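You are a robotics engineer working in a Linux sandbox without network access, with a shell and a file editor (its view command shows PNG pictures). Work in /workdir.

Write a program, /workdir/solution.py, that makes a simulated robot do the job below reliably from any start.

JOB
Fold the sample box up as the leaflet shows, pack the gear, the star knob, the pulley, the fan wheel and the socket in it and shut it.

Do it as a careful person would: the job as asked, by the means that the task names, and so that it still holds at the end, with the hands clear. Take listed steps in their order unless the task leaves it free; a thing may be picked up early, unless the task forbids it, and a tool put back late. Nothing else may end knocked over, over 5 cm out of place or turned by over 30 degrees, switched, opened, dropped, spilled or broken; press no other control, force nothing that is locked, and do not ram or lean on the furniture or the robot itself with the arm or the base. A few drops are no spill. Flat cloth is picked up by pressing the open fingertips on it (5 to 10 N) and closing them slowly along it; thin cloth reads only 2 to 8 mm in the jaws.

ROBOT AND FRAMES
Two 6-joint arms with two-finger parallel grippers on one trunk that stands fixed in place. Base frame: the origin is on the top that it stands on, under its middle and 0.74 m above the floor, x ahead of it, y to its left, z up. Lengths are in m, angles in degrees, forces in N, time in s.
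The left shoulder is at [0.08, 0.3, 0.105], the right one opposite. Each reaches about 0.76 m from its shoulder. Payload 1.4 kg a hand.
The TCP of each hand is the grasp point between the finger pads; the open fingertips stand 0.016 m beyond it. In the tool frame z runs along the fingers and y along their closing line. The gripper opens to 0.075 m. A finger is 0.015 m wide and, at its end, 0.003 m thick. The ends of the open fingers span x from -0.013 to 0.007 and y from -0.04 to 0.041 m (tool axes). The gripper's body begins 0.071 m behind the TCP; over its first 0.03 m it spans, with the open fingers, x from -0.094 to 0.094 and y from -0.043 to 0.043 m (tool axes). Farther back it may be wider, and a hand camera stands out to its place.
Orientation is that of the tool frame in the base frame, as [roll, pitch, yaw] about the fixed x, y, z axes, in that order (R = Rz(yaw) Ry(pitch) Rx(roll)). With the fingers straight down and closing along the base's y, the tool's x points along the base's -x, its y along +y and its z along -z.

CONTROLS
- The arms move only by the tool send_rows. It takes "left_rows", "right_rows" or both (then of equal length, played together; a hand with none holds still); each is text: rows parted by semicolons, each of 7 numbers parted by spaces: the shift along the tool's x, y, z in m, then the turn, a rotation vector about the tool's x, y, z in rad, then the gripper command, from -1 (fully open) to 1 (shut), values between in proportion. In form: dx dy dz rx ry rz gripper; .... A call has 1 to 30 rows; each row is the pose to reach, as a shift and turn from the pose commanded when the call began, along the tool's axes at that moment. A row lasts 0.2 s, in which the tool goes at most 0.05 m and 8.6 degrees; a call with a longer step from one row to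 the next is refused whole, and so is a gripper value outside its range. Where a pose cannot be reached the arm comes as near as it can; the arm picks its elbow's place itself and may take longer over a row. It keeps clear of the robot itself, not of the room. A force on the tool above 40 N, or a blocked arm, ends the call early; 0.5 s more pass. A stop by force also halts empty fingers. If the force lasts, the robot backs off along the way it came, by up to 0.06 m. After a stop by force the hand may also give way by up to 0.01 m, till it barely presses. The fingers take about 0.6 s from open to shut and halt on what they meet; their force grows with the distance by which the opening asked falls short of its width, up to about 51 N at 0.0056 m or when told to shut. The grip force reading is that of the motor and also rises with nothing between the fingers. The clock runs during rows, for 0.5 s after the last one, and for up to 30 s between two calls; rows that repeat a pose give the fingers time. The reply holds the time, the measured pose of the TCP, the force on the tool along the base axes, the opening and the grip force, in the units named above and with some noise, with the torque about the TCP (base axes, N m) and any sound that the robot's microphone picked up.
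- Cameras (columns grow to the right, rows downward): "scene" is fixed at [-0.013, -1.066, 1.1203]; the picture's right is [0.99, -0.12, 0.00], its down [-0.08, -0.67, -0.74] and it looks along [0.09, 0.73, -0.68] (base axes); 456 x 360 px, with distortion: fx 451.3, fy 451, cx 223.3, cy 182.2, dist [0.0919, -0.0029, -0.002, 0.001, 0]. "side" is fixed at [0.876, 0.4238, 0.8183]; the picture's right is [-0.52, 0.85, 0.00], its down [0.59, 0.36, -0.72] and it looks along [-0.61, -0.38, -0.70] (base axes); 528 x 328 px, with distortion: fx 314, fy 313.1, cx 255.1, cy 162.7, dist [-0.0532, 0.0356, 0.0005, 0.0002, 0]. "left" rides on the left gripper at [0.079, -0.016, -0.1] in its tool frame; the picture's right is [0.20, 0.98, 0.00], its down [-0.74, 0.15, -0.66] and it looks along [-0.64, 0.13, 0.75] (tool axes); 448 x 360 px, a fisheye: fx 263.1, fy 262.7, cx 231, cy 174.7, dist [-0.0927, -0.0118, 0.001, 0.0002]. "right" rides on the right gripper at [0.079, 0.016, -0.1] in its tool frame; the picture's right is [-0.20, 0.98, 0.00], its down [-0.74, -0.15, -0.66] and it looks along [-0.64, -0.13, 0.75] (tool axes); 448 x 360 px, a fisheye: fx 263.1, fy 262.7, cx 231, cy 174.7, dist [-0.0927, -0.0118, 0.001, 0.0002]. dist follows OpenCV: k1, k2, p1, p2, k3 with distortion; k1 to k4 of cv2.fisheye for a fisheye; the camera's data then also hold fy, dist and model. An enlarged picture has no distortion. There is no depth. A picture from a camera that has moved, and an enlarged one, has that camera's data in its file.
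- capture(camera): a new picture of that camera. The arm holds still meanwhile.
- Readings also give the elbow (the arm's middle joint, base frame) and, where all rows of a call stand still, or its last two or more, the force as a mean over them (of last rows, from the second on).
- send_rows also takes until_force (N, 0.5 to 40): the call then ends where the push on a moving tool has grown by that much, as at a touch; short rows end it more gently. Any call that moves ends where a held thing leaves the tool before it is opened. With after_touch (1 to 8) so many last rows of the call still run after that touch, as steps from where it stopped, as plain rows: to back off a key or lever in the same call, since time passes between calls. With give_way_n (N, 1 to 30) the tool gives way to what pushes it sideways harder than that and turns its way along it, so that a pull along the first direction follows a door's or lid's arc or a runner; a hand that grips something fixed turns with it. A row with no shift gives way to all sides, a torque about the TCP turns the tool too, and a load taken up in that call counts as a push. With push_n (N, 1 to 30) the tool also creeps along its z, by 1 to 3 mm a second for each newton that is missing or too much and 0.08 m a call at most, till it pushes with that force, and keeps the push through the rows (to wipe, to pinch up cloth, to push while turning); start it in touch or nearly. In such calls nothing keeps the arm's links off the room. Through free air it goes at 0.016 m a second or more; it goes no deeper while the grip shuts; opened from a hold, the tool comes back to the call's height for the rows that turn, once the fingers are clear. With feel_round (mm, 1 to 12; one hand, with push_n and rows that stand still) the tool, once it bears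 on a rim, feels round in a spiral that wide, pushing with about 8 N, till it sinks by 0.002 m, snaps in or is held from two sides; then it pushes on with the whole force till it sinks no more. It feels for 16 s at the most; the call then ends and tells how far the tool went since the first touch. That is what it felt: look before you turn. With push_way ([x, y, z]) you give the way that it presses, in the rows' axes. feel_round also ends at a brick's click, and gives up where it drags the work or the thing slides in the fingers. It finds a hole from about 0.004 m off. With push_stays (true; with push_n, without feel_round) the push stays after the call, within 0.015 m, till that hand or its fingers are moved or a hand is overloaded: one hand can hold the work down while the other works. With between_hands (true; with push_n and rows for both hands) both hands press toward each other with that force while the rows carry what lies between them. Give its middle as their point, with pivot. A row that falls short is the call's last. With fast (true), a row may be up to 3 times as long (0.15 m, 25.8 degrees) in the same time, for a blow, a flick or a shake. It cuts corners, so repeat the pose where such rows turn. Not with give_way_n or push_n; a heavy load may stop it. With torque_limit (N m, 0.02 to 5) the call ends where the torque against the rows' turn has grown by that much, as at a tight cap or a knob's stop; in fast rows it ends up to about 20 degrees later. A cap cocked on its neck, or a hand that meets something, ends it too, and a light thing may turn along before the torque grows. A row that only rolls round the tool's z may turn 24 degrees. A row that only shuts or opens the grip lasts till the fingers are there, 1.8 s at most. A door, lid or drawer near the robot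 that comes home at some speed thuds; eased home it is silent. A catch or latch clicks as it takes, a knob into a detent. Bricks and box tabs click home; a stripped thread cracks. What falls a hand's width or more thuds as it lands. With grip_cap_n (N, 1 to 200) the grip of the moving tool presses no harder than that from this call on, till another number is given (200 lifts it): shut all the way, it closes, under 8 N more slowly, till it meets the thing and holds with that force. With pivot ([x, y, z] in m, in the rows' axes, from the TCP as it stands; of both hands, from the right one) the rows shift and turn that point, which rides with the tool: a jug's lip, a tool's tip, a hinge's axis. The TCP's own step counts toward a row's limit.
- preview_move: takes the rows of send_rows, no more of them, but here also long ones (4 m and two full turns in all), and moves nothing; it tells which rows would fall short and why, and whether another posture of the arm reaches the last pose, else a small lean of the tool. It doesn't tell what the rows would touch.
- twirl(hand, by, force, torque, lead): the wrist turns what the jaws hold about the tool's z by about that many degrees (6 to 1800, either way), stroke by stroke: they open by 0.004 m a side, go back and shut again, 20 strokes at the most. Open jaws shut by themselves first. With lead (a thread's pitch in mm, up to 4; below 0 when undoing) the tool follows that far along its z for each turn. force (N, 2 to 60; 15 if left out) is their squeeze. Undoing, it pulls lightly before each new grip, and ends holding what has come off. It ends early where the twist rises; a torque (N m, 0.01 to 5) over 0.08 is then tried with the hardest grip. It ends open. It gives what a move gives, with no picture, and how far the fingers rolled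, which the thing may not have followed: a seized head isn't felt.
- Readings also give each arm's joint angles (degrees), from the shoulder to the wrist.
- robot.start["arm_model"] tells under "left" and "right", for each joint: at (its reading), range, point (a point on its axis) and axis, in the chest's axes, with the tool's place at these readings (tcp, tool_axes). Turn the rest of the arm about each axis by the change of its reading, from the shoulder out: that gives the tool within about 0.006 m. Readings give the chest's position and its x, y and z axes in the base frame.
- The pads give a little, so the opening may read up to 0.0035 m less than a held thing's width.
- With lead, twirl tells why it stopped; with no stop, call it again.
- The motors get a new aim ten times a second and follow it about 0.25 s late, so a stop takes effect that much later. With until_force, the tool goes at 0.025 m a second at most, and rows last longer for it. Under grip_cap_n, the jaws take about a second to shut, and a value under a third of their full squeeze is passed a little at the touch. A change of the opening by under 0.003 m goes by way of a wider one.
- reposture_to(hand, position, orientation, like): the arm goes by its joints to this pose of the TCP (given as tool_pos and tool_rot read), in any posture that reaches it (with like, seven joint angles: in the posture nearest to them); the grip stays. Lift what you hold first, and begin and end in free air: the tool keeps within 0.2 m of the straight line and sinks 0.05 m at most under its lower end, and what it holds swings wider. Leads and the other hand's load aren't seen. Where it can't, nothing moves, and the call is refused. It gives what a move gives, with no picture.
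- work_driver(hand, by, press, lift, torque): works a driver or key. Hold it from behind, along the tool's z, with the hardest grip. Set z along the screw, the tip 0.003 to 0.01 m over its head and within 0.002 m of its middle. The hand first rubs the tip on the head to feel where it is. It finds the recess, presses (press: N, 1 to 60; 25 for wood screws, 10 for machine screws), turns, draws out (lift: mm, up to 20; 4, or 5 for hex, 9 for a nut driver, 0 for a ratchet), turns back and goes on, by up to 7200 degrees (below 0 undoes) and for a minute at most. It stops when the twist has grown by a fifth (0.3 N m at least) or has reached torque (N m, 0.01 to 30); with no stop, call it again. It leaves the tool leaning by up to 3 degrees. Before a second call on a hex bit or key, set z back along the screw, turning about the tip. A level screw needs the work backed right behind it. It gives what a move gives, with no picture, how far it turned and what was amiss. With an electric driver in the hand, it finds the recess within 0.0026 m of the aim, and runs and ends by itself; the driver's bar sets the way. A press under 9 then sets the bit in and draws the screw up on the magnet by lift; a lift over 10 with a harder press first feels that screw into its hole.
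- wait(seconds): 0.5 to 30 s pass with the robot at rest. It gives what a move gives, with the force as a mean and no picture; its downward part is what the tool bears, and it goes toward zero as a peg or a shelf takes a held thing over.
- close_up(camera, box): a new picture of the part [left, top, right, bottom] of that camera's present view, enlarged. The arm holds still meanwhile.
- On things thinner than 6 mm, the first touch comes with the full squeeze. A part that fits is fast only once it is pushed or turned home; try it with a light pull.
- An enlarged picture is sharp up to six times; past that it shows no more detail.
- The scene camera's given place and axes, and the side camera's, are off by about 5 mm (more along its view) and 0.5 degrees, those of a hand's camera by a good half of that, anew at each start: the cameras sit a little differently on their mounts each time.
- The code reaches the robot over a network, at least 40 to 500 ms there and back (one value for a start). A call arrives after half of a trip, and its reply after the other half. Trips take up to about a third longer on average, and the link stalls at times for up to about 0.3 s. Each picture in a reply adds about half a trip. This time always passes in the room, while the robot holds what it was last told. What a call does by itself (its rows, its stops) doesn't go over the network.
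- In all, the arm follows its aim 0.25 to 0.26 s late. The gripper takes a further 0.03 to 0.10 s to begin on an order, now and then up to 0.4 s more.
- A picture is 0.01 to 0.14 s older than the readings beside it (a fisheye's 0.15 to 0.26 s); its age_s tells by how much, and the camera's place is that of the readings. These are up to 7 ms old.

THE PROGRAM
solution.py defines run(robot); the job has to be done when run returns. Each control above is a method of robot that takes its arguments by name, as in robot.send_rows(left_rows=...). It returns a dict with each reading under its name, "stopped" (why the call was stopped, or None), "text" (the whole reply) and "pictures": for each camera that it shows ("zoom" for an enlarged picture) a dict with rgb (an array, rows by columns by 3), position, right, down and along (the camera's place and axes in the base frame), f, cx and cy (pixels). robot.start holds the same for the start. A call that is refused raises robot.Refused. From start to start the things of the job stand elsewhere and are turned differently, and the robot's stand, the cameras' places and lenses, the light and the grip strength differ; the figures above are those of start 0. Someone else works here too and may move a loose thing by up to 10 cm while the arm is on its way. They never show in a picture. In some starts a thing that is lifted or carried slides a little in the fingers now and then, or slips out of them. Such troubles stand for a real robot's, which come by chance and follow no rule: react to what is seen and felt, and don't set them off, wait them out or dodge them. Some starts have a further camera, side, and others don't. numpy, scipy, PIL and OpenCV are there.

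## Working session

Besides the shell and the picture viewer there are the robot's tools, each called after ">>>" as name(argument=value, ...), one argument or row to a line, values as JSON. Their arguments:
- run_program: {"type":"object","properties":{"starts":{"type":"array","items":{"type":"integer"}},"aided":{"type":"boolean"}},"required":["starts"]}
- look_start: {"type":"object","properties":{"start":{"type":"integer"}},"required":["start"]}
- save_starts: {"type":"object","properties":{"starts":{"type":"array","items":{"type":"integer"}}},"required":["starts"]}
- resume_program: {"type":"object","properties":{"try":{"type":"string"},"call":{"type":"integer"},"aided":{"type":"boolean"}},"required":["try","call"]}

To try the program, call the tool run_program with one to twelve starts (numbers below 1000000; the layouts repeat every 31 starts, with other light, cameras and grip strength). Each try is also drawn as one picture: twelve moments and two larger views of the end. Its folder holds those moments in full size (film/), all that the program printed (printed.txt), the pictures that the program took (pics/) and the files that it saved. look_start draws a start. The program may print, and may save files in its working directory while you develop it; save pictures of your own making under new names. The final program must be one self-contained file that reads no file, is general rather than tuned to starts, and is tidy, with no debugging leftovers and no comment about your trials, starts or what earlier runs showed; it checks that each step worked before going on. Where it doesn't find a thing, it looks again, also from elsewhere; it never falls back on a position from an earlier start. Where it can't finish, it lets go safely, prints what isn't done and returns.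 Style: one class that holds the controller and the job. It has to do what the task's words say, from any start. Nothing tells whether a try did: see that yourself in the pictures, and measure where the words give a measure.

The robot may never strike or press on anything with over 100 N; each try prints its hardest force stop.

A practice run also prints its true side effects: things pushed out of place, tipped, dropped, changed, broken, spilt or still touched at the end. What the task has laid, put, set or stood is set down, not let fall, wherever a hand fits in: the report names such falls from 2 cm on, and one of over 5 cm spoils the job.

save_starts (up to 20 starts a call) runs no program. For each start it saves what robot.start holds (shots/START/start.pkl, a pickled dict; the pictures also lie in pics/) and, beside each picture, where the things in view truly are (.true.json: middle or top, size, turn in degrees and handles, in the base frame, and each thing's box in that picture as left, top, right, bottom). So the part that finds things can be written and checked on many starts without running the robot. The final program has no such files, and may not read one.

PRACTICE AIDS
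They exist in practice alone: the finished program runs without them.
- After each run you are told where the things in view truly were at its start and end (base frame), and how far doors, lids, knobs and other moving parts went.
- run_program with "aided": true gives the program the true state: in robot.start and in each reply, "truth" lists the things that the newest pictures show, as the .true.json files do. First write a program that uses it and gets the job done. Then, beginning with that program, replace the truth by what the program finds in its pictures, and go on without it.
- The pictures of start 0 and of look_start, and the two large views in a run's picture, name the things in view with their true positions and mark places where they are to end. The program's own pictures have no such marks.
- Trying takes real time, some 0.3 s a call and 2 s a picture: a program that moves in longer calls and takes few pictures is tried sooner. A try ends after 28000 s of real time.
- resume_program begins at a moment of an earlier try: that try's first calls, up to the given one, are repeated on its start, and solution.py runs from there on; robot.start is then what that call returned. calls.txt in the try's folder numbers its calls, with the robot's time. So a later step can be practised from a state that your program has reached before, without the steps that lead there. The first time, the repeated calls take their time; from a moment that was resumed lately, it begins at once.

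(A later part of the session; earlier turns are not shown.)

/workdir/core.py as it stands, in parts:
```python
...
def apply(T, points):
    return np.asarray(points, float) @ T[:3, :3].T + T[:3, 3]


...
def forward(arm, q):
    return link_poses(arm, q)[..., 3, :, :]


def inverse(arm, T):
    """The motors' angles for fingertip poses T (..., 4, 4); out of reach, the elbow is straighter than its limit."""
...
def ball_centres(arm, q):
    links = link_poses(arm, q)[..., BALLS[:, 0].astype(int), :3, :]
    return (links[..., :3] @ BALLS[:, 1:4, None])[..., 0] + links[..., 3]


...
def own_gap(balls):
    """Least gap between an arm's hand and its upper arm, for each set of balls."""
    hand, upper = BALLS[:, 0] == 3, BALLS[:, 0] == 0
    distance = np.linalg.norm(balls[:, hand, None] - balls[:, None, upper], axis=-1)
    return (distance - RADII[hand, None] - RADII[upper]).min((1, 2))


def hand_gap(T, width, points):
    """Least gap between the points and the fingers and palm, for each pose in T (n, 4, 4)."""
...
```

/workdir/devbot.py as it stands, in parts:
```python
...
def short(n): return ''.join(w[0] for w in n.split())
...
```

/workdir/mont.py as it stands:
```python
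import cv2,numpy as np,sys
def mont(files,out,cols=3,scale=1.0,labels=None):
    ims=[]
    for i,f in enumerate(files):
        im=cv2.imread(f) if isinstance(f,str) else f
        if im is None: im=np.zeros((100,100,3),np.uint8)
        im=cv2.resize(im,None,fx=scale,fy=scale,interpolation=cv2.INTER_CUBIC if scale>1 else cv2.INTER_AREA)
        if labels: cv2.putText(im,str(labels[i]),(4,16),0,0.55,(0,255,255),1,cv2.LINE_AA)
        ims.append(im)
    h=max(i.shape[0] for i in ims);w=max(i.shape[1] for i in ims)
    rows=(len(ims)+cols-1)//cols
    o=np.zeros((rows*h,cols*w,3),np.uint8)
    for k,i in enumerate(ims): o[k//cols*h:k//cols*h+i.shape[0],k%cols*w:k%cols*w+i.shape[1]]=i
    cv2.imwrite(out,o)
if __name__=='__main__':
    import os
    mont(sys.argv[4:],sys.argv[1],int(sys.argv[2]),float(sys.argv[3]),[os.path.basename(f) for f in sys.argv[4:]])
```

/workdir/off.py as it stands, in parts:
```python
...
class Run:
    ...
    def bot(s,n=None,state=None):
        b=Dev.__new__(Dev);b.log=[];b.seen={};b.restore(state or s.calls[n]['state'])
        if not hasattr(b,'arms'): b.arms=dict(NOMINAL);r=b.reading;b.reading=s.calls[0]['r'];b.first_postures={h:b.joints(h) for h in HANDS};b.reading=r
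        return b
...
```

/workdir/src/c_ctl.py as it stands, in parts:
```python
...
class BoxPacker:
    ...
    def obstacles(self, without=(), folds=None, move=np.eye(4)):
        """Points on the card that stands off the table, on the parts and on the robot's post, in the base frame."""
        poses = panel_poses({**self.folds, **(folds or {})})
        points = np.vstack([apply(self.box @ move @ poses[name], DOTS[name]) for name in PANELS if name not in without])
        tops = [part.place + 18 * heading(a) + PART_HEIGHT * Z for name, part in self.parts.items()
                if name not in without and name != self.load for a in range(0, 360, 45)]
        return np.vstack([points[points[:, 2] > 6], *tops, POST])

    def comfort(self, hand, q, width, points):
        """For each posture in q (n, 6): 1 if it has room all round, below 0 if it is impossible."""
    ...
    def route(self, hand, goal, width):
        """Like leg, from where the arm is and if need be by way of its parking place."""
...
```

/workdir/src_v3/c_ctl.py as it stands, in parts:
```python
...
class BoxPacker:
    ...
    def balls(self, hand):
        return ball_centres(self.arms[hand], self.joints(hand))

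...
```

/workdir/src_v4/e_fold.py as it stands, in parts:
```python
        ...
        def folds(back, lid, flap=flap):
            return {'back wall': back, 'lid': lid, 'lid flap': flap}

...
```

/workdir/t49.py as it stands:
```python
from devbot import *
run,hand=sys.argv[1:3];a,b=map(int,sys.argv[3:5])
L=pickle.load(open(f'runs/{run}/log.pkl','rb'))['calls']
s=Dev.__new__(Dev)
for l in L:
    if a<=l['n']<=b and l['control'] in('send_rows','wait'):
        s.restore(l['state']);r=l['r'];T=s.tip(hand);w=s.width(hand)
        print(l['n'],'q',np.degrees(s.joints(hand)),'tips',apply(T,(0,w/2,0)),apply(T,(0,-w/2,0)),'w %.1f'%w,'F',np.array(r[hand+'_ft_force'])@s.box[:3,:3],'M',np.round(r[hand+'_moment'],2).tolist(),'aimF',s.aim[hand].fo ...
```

```bash
cd /workdir; echo "=== 21"; grep -A70 "MARK.*pack the fan" runs/058_start21/dev.txt | cut -c1-190; echo "=== 23";  grep -A60 "MARK.*fold the lid flap" runs/058_start23/dev.txt | grep -v station | cut -c1-190
```

```text
=== 21
== MARK 555 pack the fan wheel t=850 cpu=54
  plan  m1.23: l (np.float64(-145.37289297778545), 12) 
558 look  | err box [0.8 1.4] 0.1  share 0.79 cpu 0.1
559 spot socket True s [-0.5 -1.1] yaw 0 in box [90 319] z [0.008, 0.026] tilt 0
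562 picked l at [89 320 11.3] lag [0.2 -1.7 0.5] F [-0.0 -0.3 0.2] w 27.8 moved [-6.2 -38] -1 bw=25 l=-2 lf=57
566 put l at [-1.6 1.8 8.4] lag [1.6 0.2 -1.2] F [0.4 -0.3 3.0] w 27.8 moved [-6.2 -38] -2 bw=30
569 spot socket True s [2.7 0.2] yaw -3 in box [0.7 3.5] z [0.003, 0.021] tilt 0
578 look moved [-6.2 -38] -2  | err box [0.1 1.4] -0.1 bw+7 share 0.48 cpu 0.9
== MARK 578 pack the socket t=872 cpu=55
578 station [304 -62] -1 does 1 merit 1.00 
  plan bw l lf m1.00: l (-1, 0, 0) | r (-1, 0, 0) [0.0 -72]
589 look lf=54 | err box [0.0 1.2] -0.3  share 0.48 cpu 0.7
600 look  | err box [0.1 1.9] -0.3  share 0.46 cpu 0.6
  holder r z 46.3 lean 45 F [1.3 -4.1 15.0]
602 rise l at [-0.2 95 165] lag [0.2 1.5 -1.7] F [-1.6 1.3 0.3] w 0.0 moved [-0.8 -3.9] 0 lf=68
609 relax l at [-0.1 65 41] lag [0.1 -3.6 6.1] F [-1.9 0.1 1.1] w 46.0 moved [-0.9 -3.1] 1 bw=16
613 look  | err box [0.1 0.9] -0.1 bw+70 l+91 share 0.72 cpu 0.8
616 press r at [0.4 -56 45] lag [-0.4 3.6 2.5] F [0.0 -0.2 1.2] w 0.1 
622 look rlw=90 | err box [0.1 1.1] -0.1 bw+70 l+91 share 0.51 cpu 1.3
== MARK 622 shut the lid t=920 cpu=60
DONE
end n 624 t 928 real 3978 cpu 60
=== 23
== MARK 538 fold the lid flap t=1090 cpu=92
  plan  m0.85: l ('right side', 0, -1, 15) 
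544 look moved [0.5 2.8] 0  | err box [-0.6 -4.1] 0.3 rbe-4 wt-4 iw+5 lbe-5 share 0.81 cpu 0.1
547 pinch l at [87 28 62] lag [-0.9 1.1 3.3] F [-0.2 0.3 0.1] w 2.6 moved [2.0 6.0] -1 
553 look moved [3.4 2.6] -0 f=0 | err box [-1.1 0.5] 0.5 rbe-5 wt-4 iw+5 bw-4 lbe-3 share 0.77 cpu 0.1
  plan  m1.23: l (np.float64(188.65988360235346), 12) 
556 look  | err box [-0.4 0.5] 0.5 lf-16 bw-3 lbe-3 wt-4 share 0.75 cpu 0.1
557 spot gear True g [-6.1 2.2] in box [-24 518] z [0.008, 0.026] tilt 0
560 picked l at [-31 521 12.4] lag [1.7 -0.7 -0.7] F [0.5 -0.4 -0.3] w 38.4 
  >> 562 stopped in row 18 (left hand): the held thing left the tool; the commanded pose is now the measured one
565 look  | err box [-1.0 0.8] 0.4 bw-3 wt-4 iw+5 rbe-4 share 0.75 cpu 0.1
Trying again to pack the gear: the left arm was stopped: stopped in row 18 (left hand): the held thing left the tool; the commanded pose is now the measured one.
  plan  m1.22: l (np.float64(194.86873163343876), 12) 
569 look  | err box [-0.5 0.7] 0.4 lf-15 bw-3 wt-4 share 0.75 cpu 0.1
570 spot gear False g [15.9 490] in box [-47 30] z [0.003, 0.021] tilt 0
572 spot gear True g [-30 595] in box [-47 30] z [0.003, 0.021] tilt 0
574 look  | err box [-0.5 0.7] 0.4 lf-15 bw-3 rbe-3 share 0.75 cpu 0.1
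Trying again to pack the gear: the gear has been moved.
  plan  m1.32: l (np.float64(176.14860292852114), 12) 
578 look  | err box [-0.2 0.5] 0.1 lf-14 wt-4 share 0.75 cpu 0.1
579 spot gear False g [-30 595] in box [-47 30] z [0.003, 0.021] tilt 0
581 spot gear True g [-91 653] in box [-47 30] z [0.003, 0.021] tilt 0
583 look  | err box [-0.2 0.5] 0.1 lf-13 wt-4 share 0.75 cpu 0.1
Trying again to pack the gear: the gear has been moved.
  plan  m1.32: l (np.float64(517.6137864833822), 0) 
587 look  | err box [-0.2 0.5] 0.1 wt-4 share 0.75 cpu 0.1
588 spot gear False g [-91 653] in box [-47 30] z [0.003, 0.021] tilt 0
590 spot gear True g [-105 741] in box [-47 30] z [0.003, 0.021] tilt 0
592 look  | err box [-0.2 0.5] 0.1 lf-7 wt-4 share 0.78 cpu 0.1
Trying again to pack the gear: the gear has been moved.
  plan  m1.53: l (np.float64(276.70277293310954), 12) 
596 look  | err box [-0.3 0.6] -0.0 wt-4 share 0.87 cpu 0.1
597 spot gear False g [-105 741] in box [-47 29] z [0.003, 0.021] tilt 0
599 spot gear True g [-53 808] in box [-47 29] z [0.003, 0.021] tilt 0
601 look  | err box [-0.3 0.6] -0.0 wt-4 share 0.86 cpu 0.1
Trying again to pack the gear: the gear has been moved.
  plan  m1.01: l (np.float64(278.3184632130435), 24) 
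605 look  | err box [-0.3 0.6] -0.0 wt-4 share 0.86 cpu 0.1
606 spot gear True g [-41 795] in box [-47 29] z [0.003, 0.021] tilt 0
608 spot gear True g [-88 705] in box [-47 29] z [0.003, 0.021] tilt 0
610 look  | err box [-0.3 0.6] -0.0 wt-4 share 0.86 cpu 0.1
Trying again to pack the gear: the gear has been moved.
  plan  m1.58: l (np.float64(176.58270632579186), 0) 
614 look  | err box [-0.3 0.7] -0.0 wt-4 share 0.87 cpu 0.1
615 spot gear False g [-88 705] in box [-47 29] z [0.003, 0.021] tilt 0
617 spot gear True g [-62 739] in box [-47 29] z [0.003, 0.021] tilt 0
619 look  | err box [-0.3 0.7] -0.0 wt-4 share 0.86 cpu 0.1
Trying again to pack the gear: the gear has been moved.
  plan  m1.70: l (np.float64(178.57464786007665), 12) 
623 look  | err box [-0.4 0.7] -0.0 wt-4 share 0.87 cpu 0.1
624 spot gear False g [-62 739] in box [-47 29] z [0.003, 0.021] tilt 0
626 spot gear True g [-55 795] in box [-47 29] z [0.003, 0.021] tilt 0
628 look  | err box [-0.4 0.7] -0.0 wt-4 share 0.87 cpu 0.1
```

```bash
cd /workdir; for n in 0 13; do echo "=== $n"; grep -B14 -A3 "MARK.*fold the lid flap" runs/058_start$n/dev.txt | cut -c1-170; done; sed -n 455,475p runs/058_start0/calls.txt | cut -c1-100; python3 t49.py 058_start0 left 455 470 | cut -c1-150; python3 t49.py 058_start0 right 455 470 | cut -c1-150;  python3 t49.py 058_start13 left 470 478 | cut -c1-150; python3 t49.py 058_start13 right 470 478 | cut -c1-150; cat pic.py
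```

```text
=== 0
427 look llw=93 | err box [-0.1 1.8] 0.3 lf-4 share 0.71 cpu 0.2
== MARK 427 fold the left lid wing t=648 cpu=53
  plan rlw m0.88: l (-1, 24, 0, 0) | r (225, 15, 95) [-40 165]
433 look  | err box [-1.2 0.9] -0.1  share 0.81 cpu 0.2
438 look  | err box [-1.4 -0.2] -0.2  share 0.69 cpu 0.1
  holder r z -1.2 lean 14 F [-1.0 -1.7 22]
446 over l at [59 205 10.5] lag [-0.7 -1.0 2.6] F [2.7 0.8 2.2] w 0.1 rlw=160
451 look rlw=93 | err box [-1.4 0.1] -0.2  share 0.72 cpu 0.2
== MARK 451 fold the right lid wing t=686 cpu=55
  plan lf m0.61: l (-1, 12, -18, 0) | r stay [-40 166]
455 look  | err box [-0.9 1.0] -0.0 llw+4 share 0.81 cpu 0.2
  holder r z -1.2 lean 13 F [-0.9 -2.1 22]
460 over l at [2.5 264 26] lag [-2.5 -1.4 1.5] F [0.2 2.8 -2.0] w 0.1 lf=95
465 look lf=53 | err box [-0.9 1.6] 0.0 llw+4 share 0.79 cpu 0.2
== MARK 465 fold the lid flap t=703 cpu=56
465 station [310 -25] 0 does 5 merit 1.00 
  plan  m0.85: l ('left side', 0, 1, -15) 
  >> 468 heard: thud
=== 13
== MARK 422 fold the left lid wing t=698 cpu=46
  plan rlw m0.66: l (-1, 24, 18, -22) | r (0, 0, 95) [-40 195]
428 look  | err box [-0.1 0.1] 0.3 lf+4 lbe-3 rbe+3 share 0.80 cpu 0.1
433 look  | err box [0.4 0.2] 0.5 rlw-3 lf+3 rbe+3 share 0.69 cpu 0.1
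  holder r z -1.3 lean 1 F [0.0 -0.9 14.9]
442 over l at [62 227 10.4] lag [-3.8 -1.0 2.6] F [3.5 -3.0 2.5] w 0.0 rlw=163
447 look rlw=95 | err box [0.2 0.3] 0.4 lf+3 rbe+3 share 0.73 cpu 0.3
== MARK 447 fold the right lid wing t=740 cpu=48
  plan lf m0.93: l (1, 12, 0, -22) | r (225, 15, 0) [0.0 155]
453 look  | err box [0.2 0.7] 0.4 rbe+3 lf+6 share 0.71 cpu 0.2
458 look  | err box [-0.4 -0.9] 0.2 rbe+3 share 0.75 cpu 0.1
  holder r z -0.5 lean 15 F [1.8 0.2 19.6]
468 over l at [-22 261 29] lag [-0.1 1.5 -1.2] F [-0.8 1.4 0.0] w 0.0 lf=100
473 look lf=57 | err box [-0.6 -2.4] 0.2  share 0.76 cpu 0.2
== MARK 473 fold the lid flap t=780 cpu=50
473 station [310 -25] 0 does 5 merit 1.00 
  plan  m0.85: l ('right side', 0, -1, 15) 
  >> 476 heard: thud
455 690.6 s capture
456 692.1 s send_rows
457 695.1 s send_rows
458 697.5 s send_rows
459 698.5 s send_rows
460 698.6 s close_up
461 700.2 s wait
462 703.0 s send_rows
463 703.0 s close_up
464 703.1 s close_up
465 703.3 s capture
466 707.0 s send_rows
467 713.4 s send_rows
468 717.2 s send_rows
469 717.2 s close_up
470 717.4 s close_up
471 717.5 s capture
472 717.7 s capture
473 717.8 s capture
474 717.9 s capture
475 718.3 s close_up
456 q [18.5 -20 150 44 69 61] tips [0.9 307 7.8] [0.9 307 7.8] w 0.1 F [0.3 1.1 2.4] M [0.02, 0.05, -0.05] aimF [2.8 -2.8 -0.3] 
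457 q [24 -13.1 140 45 70 68] tips [2.1 266 27] [2.1 266 27] w 0.1 F [1.6 5.4 0.9] M [0.06, 0.03, 0.05] aimF [2.9 -2.9 -0.9] 
458 q [24 -13.0 140 45 70 68] tips [1.9 265 26] [1.9 265 26] w 0.1 F [0.2 6.3 -0.9] M [0.02, 0.04, 0.01] aimF [3.5 -3.5 -1.1] 
459 q [24 -12.6 140 45 70 68] tips [2.5 264 26] [2.5 264 26] w 0.1 F [0.2 2.8 -2.0] M [-0.01, -0.03, 0.0] aimF [3.5 -3.5 -1.1] 
461 q [24 -12.6 140 45 70 68] tips [2.6 264 26] [2.6 264 26] w 0.1 F [-0.7 4.8 -1.8] M [-0.04, 0.0, 0.02] aimF [0.0 0.0 0.0] 
462 q [19.1 -26 138 61 69 62] tips [-0.9 305 69] [-0.9 305 69] w 0.1 F [-0.4 -1.1 -1.7] M [0.02, 0.01, 0.05] aimF [0.0 0.0 0.0] 
466 q [19.1 -26 138 61 69 62] tips [-1.0 305 69] [-1.0 305 69] w 0.1 F [-0.1 -1.8 -0.8] M [0.01, -0.03, 0.03] aimF [0.0 0.0 0.0] 
467 q [19.2 -26 138 61 69 62] tips [-0.8 305 69] [-0.8 305 69] w 0.1 F [-0.4 0.0 -1.5] M [0.0, 0.03, 0.02] aimF [0.0 0.0 0.0] 
468 q [66 -1.0 121 7.2 106 14.1] tips [-70 74 97] [-106 74 98] w 36.1 F [0.1 -1.6 0.1] M [0.02, 0.01, -0.01] aimF [0.0 0.0 0.0] 
456 q [61 19.3 107 47 82 -94] tips [-44 163 -1.2] [-44 163 -1.2] w 0.0 F [-1.3 -0.6 23] M [0.16, -0.14, 0.04] aimF [0.0 0.0 -18.0] 
457 q [61 19.3 107 47 82 -94] tips [-44 162 -1.2] [-44 162 -1.2] w 0.0 F [-2.8 -0.8 22] M [0.19, -0.11, 0.04] aimF [0.0 0.0 -18.0] 
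458 q [61 19.3 107 47 82 -94] tips [-44 162 -1.2] [-44 162 -1.2] w 0.0 F [-2.3 -0.8 22] M [0.24, -0.06, 0.05] aimF [0.0 0.0 -18.0] 
459 q [61 19.3 107 47 82 -94] tips [-44 162 -1.2] [-44 162 -1.2] w 0.0 F [-2.5 0.0 22] M [0.21, -0.11, 0.04] aimF [0.0 0.0 -18.0] 
461 q [61 19.3 107 47 82 -94] tips [-44 162 -1.2] [-44 162 -1.2] w 0.0 F [-2.1 -0.8 23] M [0.19, -0.05, 0.04] aimF [0.0 0.0 -18.0] 
462 q [61 19.3 107 47 82 -94] tips [-44 162 -1.2] [-44 162 -1.2] w 0.0 F [-1.1 -0.1 23] M [0.2, -0.05, 0.03] aimF [0.0 0.0 -18.0] 
466 q [60 15.5 95 62 82 -94] tips [-40 163 70] [-40 163 70] w 0.0 F [-0.1 0.9 -1.7] M [0.04, -0.04, 0.0] aimF [0.0 0.0 0.0] 
467 q [-51 -6.9 105 66 95 3.1] tips [-457 -210 138] [-457 -210 138] w 0.0 F [-0.9 -1.6 0.4] M [0.03, 0.0, -0.02] aimF [0.0 0.0 0.0] 
468 q [-51 -6.9 105 66 95 3.1] tips [-457 -210 138] [-457 -210 138] w 0.0 F [0.7 -1.3 1.2] M [0.03, -0.02, 0.05] aimF [0.0 0.0 0.0] 
470 q [75 -25 134 60 95 -60] tips [-22 304 70] [-22 304 70] w 0.0 F [-0.1 -0.6 -1.3] M [-0.02, 0.01, 0.03] aimF [0.0 0.0 0.0] 
474 q [75 -25 134 60 95 -60] tips [-22 306 70] [-22 306 70] w 0.0 F [-0.2 0.5 -1.1] M [-0.01, 0.06, 0.03] aimF [0.0 0.0 0.0] 
475 q [75 -25 134 60 95 -60] tips [-22 305 70] [-22 305 70] w 0.0 F [-0.4 -0.1 -0.7] M [0.0, 0.05, 0.0] aimF [0.0 0.0 0.0] 
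476 q [33 -1.8 123 6.4 81 -6.8] tips [105 73 98] [69 73 98] w 35.9 F [0.6 -3.3 1.1] M [0.07, 0.02, -0.02] aimF [0.0 0.0 0.0] 
470 q [54 32 87 47 78 -0.2] tips [-1.3 157 -0.5] [-1.3 157 -0.5] w 0.0 F [0.4 -0.8 19.8] M [-0.21, 0.12, 0.05] aimF [0.0 0.0 -18.0] 
474 q [53 30 74 62 78 -0.3] tips [0.2 158 72] [0.2 158 72] w 0.0 F [-2.0 -0.6 -1.6] M [0.04, -0.04, 0.0] aimF [0.0 0.0 0.0] 
475 q [-58 -8.4 105 61 89 -2.3] tips [-452 -203 139] [-452 -203 139] w 0.0 F [0.1 -2.1 0.9] M [-0.02, 0.0, 0.06] aimF [0.0 0.0 0.0] 
476 q [-58 -8.4 104 61 89 -2.2] tips [-452 -203 139] [-452 -203 139] w 0.0 F [0.1 -1.6 0.3] M [-0.01, -0.01, 0.05] aimF [0.0 0.0 0.0] 
import sys,glob,pickle,os,cv2
from mont import mont
def picmap(run):
    run=glob.glob(f'/workdir/runs/{run}*')[0] if not run.startswith('/') else run
    L=pickle.load(open(run+'/log.pkl','rb'))['calls'];ns=[l['n'] for l in L if l['control'] in('capture','close_up')]
    fs=sorted(f for f in glob.glob(run+'/pics/*.png') if not os.path.basename(f).startswith('000'));fs.sort(key=lambda f:int(os.path.basename(f).split('_')[0]))
    if len(fs)!=len(ns): print('count differs',len(fs),len(ns))
    return dict(zip(ns,fs))
if __name__=='__main__':
    m=picmap('/workdir/runs/'+sys.argv[1]);ns=[int(n) for n in sys.argv[4:]]
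    ns=[max(k for k in m if k<=n) for n in ns]
    mont([m[n] for n in ns],'/tmp/a.png',int(sys.argv[2]),float(sys.argv[3]),[f'{n} {os.path.basename(m[n])}' for n in ns])
```

```bash
cd /workdir; cat > t60.py <<'E'
from off import *
np.set_printoptions(formatter={'float_kind':lambda v:'%.0f'%v if abs(v)>=20 else '%.2f'%v},linewidth=220)
R=Run(sys.argv[1]);n=int(sys.argv[2]);hand=sys.argv[3]
b=R.bot(n-1);a=R.bot(n)
print({short(k):round(v) for k,v in b.folds.items()})
goal=a.aim[hand];b.reading=R.calls[n-1]['r']
b.aim[hand]=R.bot(n-2).aim[hand] if len(sys.argv)<5 else R.bot(int(sys.argv[4])).aim[hand]
goal=R.bot(n-1).aim[hand]
print('from',(inv(b.box)@b.aim[hand].pose)[:3,3],'to',(inv(b.box)@goal.pose)[:3,3],goal.width)
stops=b.route(hand,inverse(b.arms[hand],goal.pose),goal.width);print(np.degrees(stops))
q=np.vstack([np.linspace(p,r,9) for p,r in zip(stops,stops[1:])]);pts=b.obstacles()
T=forward(b.arms[hand],q);balls=ball_centres(b.arms[hand],q)
for k in range(len(q)):
    d=cdist(balls[k],pts)-RADII[:,None];i,j=np.unravel_index(d.argmin(),d.shape)
    print((inv(b.box)@T[k])[:3,3],'comfort',b.comfort(hand,q[k:k+1],goal.width,pts),'hand %.0f'%hand_gap(T[k:k+1],goal.width,pts)[0],'ball',BALLS[i],'%.0f'%d.min(),apply(inv(b.box),pts[j]),'own %.0f'%own_gap(balls[k:k+1])[0])
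E
python3 t60.py 058_start0 468 left; python3 t60.py 058_start13 476 left; python3 pic.py 058_start0 3 1.3 463 464 465 469 470 471
```

```text
{'f': 37, 'fw': 90, 'wt': 90, 'iw': 90, 'bw': 36, 'l': 0, 'lf': 56, 'ls': 90, 'lfe': 90, 'lbe': 90, 'llw': 97, 'rs': 90, 'rfe': 90, 'rbe': 85, 'rlw': 91}
from [-0.15 304 70] to [-86 71 99] 36
[[19.11 -25 138 61 69 62]
 [43 -13.08 129 34 88 38]
 [66 -0.77 120 7.09 106 13.83]]
[-0.15 304 70] comfort [0.98] hand 31 ball [3.00 -82 -32 -85 18.00] 87 [81 242 37] own 52
[4.20 293 66] comfort [1.00] hand 27 ball [3.00 -82 -32 -85 18.00] 85 [81 242 37] own 61
[7.84 282 63] comfort [1.00] hand 23 ball [3.00 -56 32 -85 18.00] 85 [65 285 31] own 71
[10.58 269 61] comfort [1.00] hand 18 ball [3.00 -56 32 -85 18.00] 82 [65 285 31] own 82
[12.26 255 59] comfort [1.00] hand 17 ball [3.00 -30 32 -85 18.00] 81 [65 285 31] own 95
[12.71 240 58] comfort [1.00] hand 23 ball [3.00 -56 32 -85 18.00] 79 [81 242 37] own 102
[11.79 224 57] comfort [1.00] hand 32 ball [3.00 -6.00 32 -85 18.00] 79 [39 285 31] own 103
[9.38 208 58] comfort [1.00] hand 33 ball [3.00 -30 32 -85 18.00] 81 [81 242 37] own 106
[5.39 192 59] comfort [1.00] hand 34 ball [3.00 -6.00 32 -85 18.00] 84 [81 242 37] own 112
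[5.39 192 59] comfort [1.00] hand 34 ball [3.00 -6.00 32 -85 18.00] 84 [81 242 37] own 112
[-0.27 175 62] comfort [1.00] hand 41 ball [3.00 82 0.00 -120 22] 82 [-48 285 31] own 119
[-7.62 158 65] comfort [1.00] hand 38 ball [3.00 82 0.00 -120 22] 75 [-48 285 31] own 127
[-16.69 142 69] comfort [1.00] hand 41 ball [3.00 82 0.00 -120 22] 71 [-48 285 31] own 137
[-27 126 73] comfort [1.00] hand 40 ball [3.00 82 0.00 -120 22] 64 [-77 242 37] own 148
[-40 110 79] comfort [1.00] hand 34 ball [3.00 82 0.00 -120 22] 58 [-77 242 37] own 161
[-54 96 85] comfort [1.00] hand 29 ball [3.00 82 0.00 -120 22] 54 [-77 234 37] own 173
[-69 83 92] comfort [1.00] hand 26 ball [3.00 82 0.00 -120 22] 51 [-77 225 37] own 187
[-86 71 99] comfort [1.00] hand 24 ball [3.00 82 0.00 -120 22] 51 [-77 217 37] own 200
{'f': 37, 'fw': 89, 'wt': 90, 'iw': 90, 'bw': 37, 'l': 0, 'lf': 55, 'ls': 90, 'lfe': 90, 'lbe': 90, 'llw': 90, 'rs': 90, 'rfe': 90, 'rbe': 89, 'rlw': 95}
from [-22 305 70] to [86 72 99] 36
[[75 -25 134 60 96 -60]
 [54 -13.56 128 33 88 -33]
 [33 -1.70 123 6.41 80 -6.67]]
[-22 305 70] comfort [1.00] hand 43 ball [2.00 70 0.00 0.00 41] 72 [-207 319 266] own 72
[-24 292 69] comfort [1.00] hand 39 ball [3.00 -82 -32 -85 18.00] 81 [-194 316 106] own 82
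[-25 278 69] comfort [1.00] hand 34 ball [3.00 -82 -32 -85 18.00] 79 [-194 316 106] own 94
[-25 264 68] comfort [1.00] hand 28 ball [3.00 -82 -32 -85 18.00] 83 [-194 316 106] own 104
[-24 249 68] comfort [1.00] hand 23 ball [3.00 -82 -32 -85 18.00] 92 [-194 316 106] own 104
[-22 233 69] comfort [1.00] hand 31 ball [3.00 -6.00 -32 -85 18.00] 91 [-39 285 30] own 106
[-18.66 218 70] comfort [1.00] hand 32 ball [3.00 -6.00 -32 -85 18.00] 91 [-30 285 30] own 109
[-14.01 202 71] comfort [1.00] hand 38 ball [3.00 -6.00 -32 -85 18.00] 94 [-30 285 30] own 113
[-8.08 186 72] comfort [1.00] hand 42 ball [3.00 82 0.00 -120 22] 87 [56 285 30] own 118
[-8.08 186 72] comfort [1.00] hand 42 ball [3.00 82 0.00 -120 22] 87 [56 285 30] own 118
[-0.83 170 74] comfort [1.00] hand 47 ball [3.00 82 0.00 -120 22] 82 [56 285 30] own 125
[7.75 155 77] comfort [1.00] hand 49 ball [3.00 82 0.00 -120 22] 77 [65 285 30] own 132
[17.66 140 79] comfort [1.00] hand 48 ball [3.00 82 0.00 -120 22] 70 [79 242 37] own 141
[29 125 83] comfort [1.00] hand 43 ball [3.00 82 0.00 -120 22] 63 [79 242 37] own 151
[41 110 86] comfort [1.00] hand 37 ball [3.00 82 0.00 -120 22] 58 [79 242 37] own 162
[55 97 90] comfort [1.00] hand 31 ball [3.00 82 0.00 -120 22] 54 [79 242 37] own 173
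[70 84 94] comfort [1.00] hand 27 ball [3.00 82 0.00 -120 22] 51 [79 225 37] own 184
[86 72 99] comfort [1.00] hand 24 ball [3.00 82 0.00 -120 22] 49 [79 217 37] own 197
```

View /tmp/a.png

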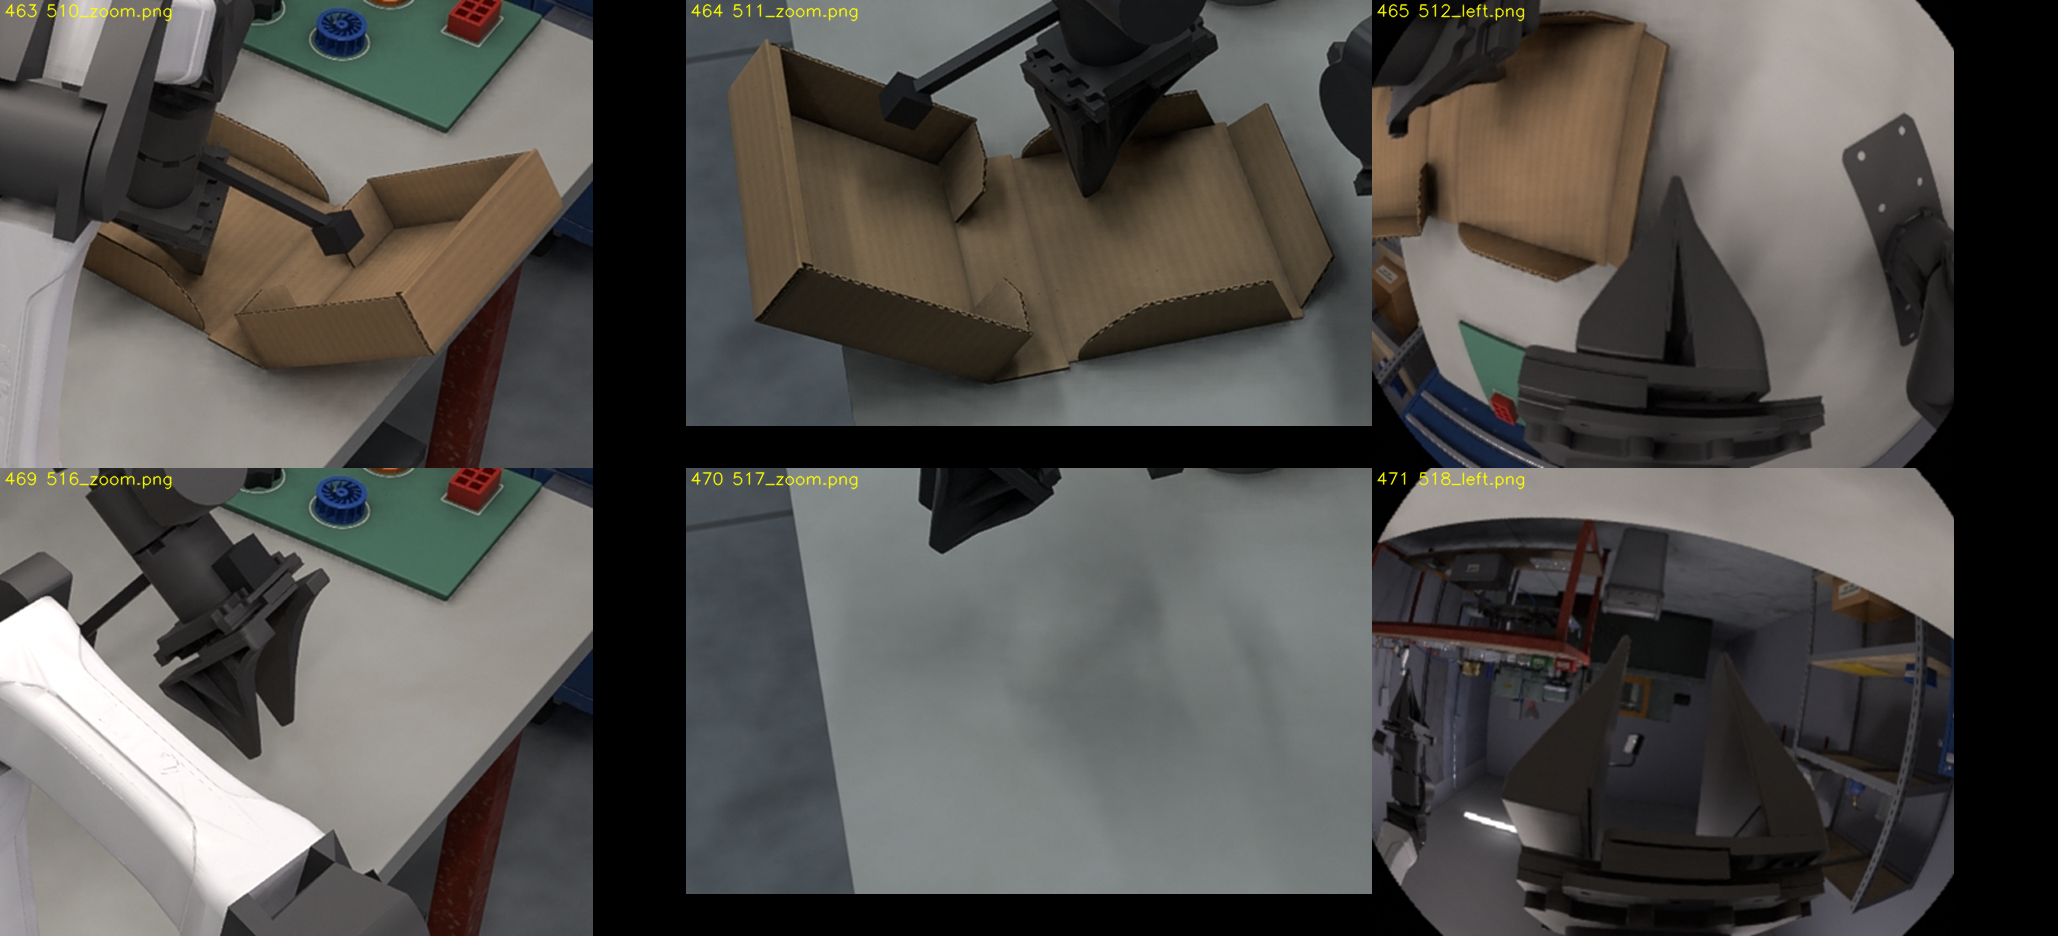

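```bash
cd /workdir; python3 t60.py 058_start0 467 right; python3 t60.py 058_start13 475 right; for n in 20 21 22 24 25 27 29; do grep -B5 -A6 "MARK.*fold the lid flap" runs/058_start$n/dev.txt | grep "plan\|moved" | cut -c1-150; echo; done
```

```text
{'f': 37, 'fw': 90, 'wt': 90, 'iw': 90, 'bw': 36, 'l': 0, 'lf': 56, 'ls': 90, 'lfe': 90, 'lbe': 90, 'llw': 97, 'rs': 90, 'rfe': 90, 'rbe': 85, 'rlw': 91}
from [-40 164 3.00] to [-458 -209 140] 0
[[61 18.74 107 46 81 -94]
 [25 -6.15 91 56 88 -46]
 [-51 -7.03 104 66 95 3.13]]
[-40 164 3.00] comfort [1.00] hand 10 ball [3.00 -30 32 -85 18.00] 31 [-77 167 37] own 239
[-27 134 32] comfort [1.00] hand 23 ball [3.00 82 0.00 -120 22] 22 [-40 -14.28 125] own 240
[-18.77 101 62] comfort [0.88] hand 24 ball [3.00 82 0.00 -120 22] 13 [-52 -19.68 129] own 242
[-15.60 69 92] comfort [1.00] hand 39 ball [3.00 82 0.00 -120 22] 34 [-75 -19.68 129] own 240
[-17.45 36 123] comfort [1.00] hand 35 ball [3.00 82 0.00 -120 22] 64 [-87 -19.68 129] own 238
[-24 4.75 153] comfort [1.00] hand 20 ball [3.00 -6.00 32 -85 18.00] 77 [-87 -19.68 129] own 237
[-35 -25 183] comfort [1.00] hand 35 ball [3.00 -6.00 32 -85 18.00] 96 [-87 -19.68 129] own 235
[-51 -52 212] comfort [1.00] hand 61 ball [3.00 -6.00 32 -85 18.00] 122 [-87 -19.68 129] own 229
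[-70 -77 241] comfort [1.00] hand 90 ball [3.00 -6.00 32 -85 18.00] 151 [-87 -19.68 129] own 219
[-70 -77 241] comfort [1.00] hand 90 ball [3.00 -6.00 32 -85 18.00] 151 [-87 -19.68 129] own 219
[-110 -127 226] comfort [1.00] hand 118 ball [3.00 -6.00 32 -85 18.00] 158 [-87 -19.68 129] own 200
[-155 -167 212] comfort [1.00] hand 126 ball [3.00 -6.00 32 -85 18.00] 178 [-87 -19.68 129] own 183
[-206 -198 198] comfort [1.00] hand 160 ball [3.00 -30 32 -85 18.00] 206 [-87 -19.68 129] own 166
[-258 -218 185] comfort [1.00] hand 207 ball [0.00 0.00 0.00 0.00 45] 232 [-268 291 106] own 151
[-311 -229 173] comfort [1.00] hand 249 ball [0.00 0.00 0.00 0.00 45] 235 [-268 291 106] own 137
[-363 -231 161] comfort [1.00] hand 280 ball [0.00 0.00 0.00 0.00 45] 237 [-268 291 106] own 124
[-412 -224 150] comfort [1.00] hand 295 ball [0.00 264 0.00 0.00 45] 236 [-258 301 298] own 113
[-458 -209 140] comfort [1.00] hand 278 ball [0.00 264 0.00 0.00 45] 235 [-258 301 298] own 104
{'f': 37, 'fw': 89, 'wt': 90, 'iw': 90, 'bw': 37, 'l': 0, 'lf': 55, 'ls': 90, 'lfe': 90, 'lbe': 90, 'llw': 90, 'rs': 90, 'rfe': 90, 'rbe': 89, 'rlw': 95}
from [0.15 158 3.00] to [-453 -204 140] 0
[[54 32 87 48 78 -0.28]
 [-2.21 -0.40 81 54 83 -1.11]
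 [-58 -8.45 104 61 89 -1.94]]
[0.15 158 3.00] comfort [1.00] hand 28 ball [3.00 -56 -32 -85 18.00] 37 [53 100 38] own 183
[15.31 108 33] comfort [1.00] hand 12 ball [3.00 -82 -32 -85 18.00] 32 [86 33 92] own 182
[22 56 64] comfort [0.75] hand 11 ball [3.00 -6.00 -32 -85 18.00] 11 [-4.39 -13.15 126] own 181
[18.76 3.49 95] comfort [0.24] hand 3 ball [3.00 -6.00 -32 -85 18.00] 26 [-13.18 -18.53 130] own 179
[6.97 -47 127] comfort [1.00] hand 14 ball [3.00 82 0.00 -120 22] 52 [-86 -18.53 130] own 178
[-13.34 -95 157] comfort [1.00] hand 47 ball [3.00 82 0.00 -120 22] 87 [-86 -18.53 130] own 177
[-41 -139 188] comfort [1.00] hand 79 ball [3.00 82 0.00 -120 22] 126 [-86 -18.53 130] own 175
[-76 -176 218] comfort [1.00] hand 105 ball [3.00 82 0.00 -120 22] 165 [-86 -18.53 130] own 174
[-116 -206 247] comfort [1.00] hand 132 ball [3.00 82 0.00 -120 22] 202 [-86 -18.53 130] own 172
[-116 -206 247] comfort [1.00] hand 132 ball [3.00 82 0.00 -120 22] 202 [-86 -18.53 130] own 172
[-160 -229 232] comfort [1.00] hand 142 ball [3.00 82 0.00 -120 22] 222 [-86 -18.53 130] own 165
[-206 -245 218] comfort [1.00] hand 158 ball [0.00 0.00 0.00 0.00 45] 234 [-264 297 106] own 158
[-251 -255 204] comfort [1.00] hand 189 ball [0.00 0.00 0.00 0.00 45] 236 [-264 297 106] own 148
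[-297 -257 191] comfort [1.00] hand 217 ball [0.00 0.00 0.00 0.00 45] 237 [-264 297 106] own 139
[-341 -252 177] comfort [1.00] hand 242 ball [0.00 264 0.00 0.00 45] 236 [-254 307 298] own 129
[-382 -241 164] comfort [1.00] hand 261 ball [0.00 264 0.00 0.00 45] 231 [-254 307 298] own 120
[-419 -225 152] comfort [1.00] hand 272 ball [0.00 264 0.00 0.00 45] 226 [-254 307 298] own 110
[-453 -204 140] comfort [1.00] hand 275 ball [0.00 264 0.00 0.00 45] 221 [-254 307 298] own 99
  plan  m0.85: r ('front wall', 0, 1, -15) 
  plan  m1.05: l (np.float64(184.0613221062944), 12) 

  plan  m0.85: r ('front wall', 0, 1, -15) 
  plan  m1.14: l (np.float64(143.4567413328766), 12) 

  plan lf m0.78: l (-1, 12, -18, 22) | r stay [-39 196]
451 look moved [-6.3 1.0] -0  | err box [5.9 -0.6] 0.2 lf-3 share 0.94 cpu 0.1
458 over l at [24 264 27] lag [-2.4 -1.1 0.4] F [-1.9 5.0 -1.7] w 0.1 moved [-5.9 0.6] -0 lf=98
463 look moved [-5.9 0.6] -0 lf=56 | err box [5.7 -0.3] 0.1  share 0.95 cpu 0.2
  plan  m0.85: l ('right side', 0, -1, 15) 
469 look moved [-5.5 0.1] -0  | err box [5.6 -1.2] 0.0  share 0.88 cpu 0.1
472 pinch l at [86 34 57] lag [0.3 -4.0 9.0] F [0.7 0.6 -0.9] w 2.1 moved [-4.0 0.5] 0 
478 look moved [0.4 -9.4] 0 f=0 | err box [3.6 3.0] -0.2  share 0.85 cpu 0.2
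  plan  m0.93: l (np.float64(195.4581850551118), 24) 

  plan lf m0.73: l (-1, 24, -18, 0) | r stay [-41 167]
  plan  m0.85: r ('left side', 0, 1, 15) 
483 look moved [2.2 -3.2] 0 f=0 ls=90 | err box [-0.9 -0.7] -0.0 llw+3 share 0.69 cpu 0.1

  plan lf m0.78: l (-1, 12, -18, 22) | r stay [-39 194]
  plan  m0.85: l ('left side', 0, 1, -15) 
  plan  m0.98: l (np.float64(239.25671646836958), 12) 

  plan  m0.89: r ('left side', 0, -1, 0) 

  plan lf m0.85: l (-1, 12, -18, 0) | r stay [-40 166]
  plan  m0.85: l ('right side', 0, -1, 15) 
536 look moved [1.5 -9.0] 1 f=0 | err box [-0.4 0.9] -0.5  share 0.76 cpu 0.2
```

```bash
cd /workdir; sed -i 's/^goal=R.bot(n-1).aim\[hand\]/goal=R.bot(n-1).aim[hand];b.aim[hand]=Way(b.box@b.tip(hand),b.width(hand))/' t60.py; sed -i 's/np.linspace(p,r,9)/np.linspace(p,r,17)/' t60.py; python3 t60.py 058_start0 467 right | head -20; python3 t60.py 058_start13 475 right | head -20
```

```text
{'f': 37, 'fw': 90, 'wt': 90, 'iw': 90, 'bw': 36, 'l': 0, 'lf': 56, 'ls': 90, 'lfe': 90, 'lbe': 90, 'llw': 97, 'rs': 90, 'rfe': 90, 'rbe': 85, 'rlw': 91}
from [-40 163 70] to [-458 -209 140] 0
[[60 15.52 95 62 82 -94]
 [4.75 -7.76 85 64 88 -46]
 [-51 -7.03 104 66 95 3.13]]
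[-40 163 70] comfort [1.00] hand 32 ball [3.00 82 0.00 -120 22] 68 [-22 -14.28 125] own 224
[-33 139 83] comfort [1.00] hand 35 ball [3.00 82 0.00 -120 22] 56 [-31 -14.28 125] own 224
[-29 114 96] comfort [1.00] hand 45 ball [3.00 82 0.00 -120 22] 52 [-43 -19.68 129] own 224
[-27 89 108] comfort [1.00] hand 54 ball [3.00 82 0.00 -120 22] 58 [-57 -19.68 129] own 224
[-27 65 121] comfort [1.00] hand 52 ball [3.00 82 0.00 -120 22] 69 [-69 -19.68 129] own 223
[-29 40 134] comfort [1.00] hand 42 ball [3.00 -6.00 32 -85 18.00] 79 [-86 -16.66 127] own 223
[-33 15.75 147] comfort [1.00] hand 23 ball [3.00 -6.00 32 -85 18.00] 79 [-87 -19.68 129] own 223
[-38 -8.01 160] comfort [1.00] hand 19 ball [3.00 -6.00 32 -85 18.00] 83 [-87 -19.68 129] own 223
[-46 -31 173] comfort [1.00] hand 32 ball [3.00 -6.00 32 -85 18.00] 93 [-87 -19.68 129] own 223
[-55 -53 185] comfort [1.00] hand 46 ball [3.00 -6.00 32 -85 18.00] 105 [-87 -19.68 129] own 222
[-66 -75 198] comfort [1.00] hand 60 ball [3.00 -6.00 32 -85 18.00] 120 [-87 -19.68 129] own 222
[-79 -95 210] comfort [1.00] hand 75 ball [3.00 -6.00 32 -85 18.00] 136 [-87 -19.68 129] own 222
[-92 -114 223] comfort [1.00] hand 92 ball [3.00 -30 32 -85 18.00] 152 [-87 -19.68 129] own 222
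[-108 -131 235] comfort [1.00] hand 111 ball [3.00 -30 32 -85 18.00] 169 [-87 -19.68 129] own 222
[-124 -148 247] comfort [1.00] hand 135 ball [3.00 -30 32 -85 18.00] 187 [-87 -19.68 129] own 217
{'f': 37, 'fw': 89, 'wt': 90, 'iw': 90, 'bw': 37, 'l': 0, 'lf': 55, 'ls': 90, 'lfe': 90, 'lbe': 90, 'llw': 90, 'rs': 90, 'rfe': 90, 'rbe': 89, 'rlw': 95}
from [0.18 158 72] to [-453 -204 140] 0
[[53 30 74 62 78 -0.35]
 [-2.31 -1.40 89 62 83 -1.14]
 [-58 -8.45 104 61 89 -1.94]]
[0.18 158 72] comfort [1.00] hand 47 ball [3.00 -56 -32 -85 18.00] 93 [86 53 76] own 151
[2.24 133 80] comfort [1.00] hand 44 ball [3.00 -82 -32 -85 18.00] 84 [86 33 92] own 151
[2.46 108 89] comfort [1.00] hand 46 ball [3.00 -6.00 -32 -85 18.00] 66 [-4.39 -13.15 126] own 152
[0.87 83 97] comfort [1.00] hand 40 ball [3.00 -6.00 -32 -85 18.00] 51 [-13.18 -13.15 126] own 152
[-2.49 58 106] comfort [1.00] hand 25 ball [3.00 -6.00 -32 -85 18.00] 44 [-17.30 -18.53 130] own 151
[-7.57 34 113] comfort [1.00] hand 32 ball [3.00 -6.00 -32 -85 18.00] 44 [-31 -18.53 130] own 149
[-14.31 10.61 121] comfort [1.00] hand 17 ball [3.00 -6.00 -32 -85 18.00] 52 [-40 -18.53 130] own 148
[-23 -12.08 129] comfort [-0.05] hand 1 ball [3.00 -6.00 0.00 -85 18.00] 63 [-43 -18.53 130] own 147
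[-32 -34 136] comfort [0.94] hand 9 ball [3.00 -6.00 0.00 -85 18.00] 72 [-57 -18.53 130] own 145
[-44 -55 143] comfort [1.00] hand 20 ball [3.00 -6.00 32 -85 18.00] 81 [-61 -18.53 130] own 144
[-56 -74 150] comfort [1.00] hand 35 ball [3.00 -6.00 32 -85 18.00] 90 [-69 -18.53 130] own 143
[-70 -93 157] comfort [1.00] hand 44 ball [3.00 -6.00 32 -85 18.00] 101 [-83 -18.53 130] own 141
[-85 -110 163] comfort [1.00] hand 52 ball [3.00 -6.00 32 -85 18.00] 113 [-86 -18.53 130] own 140
[-101 -127 169] comfort [1.00] hand 66 ball [3.00 -6.00 32 -85 18.00] 126 [-86 -18.53 130] own 139
[-118 -141 175] comfort [1.00] hand 86 ball [3.00 -6.00 32 -85 18.00] 140 [-86 -18.53 130] own 137
```

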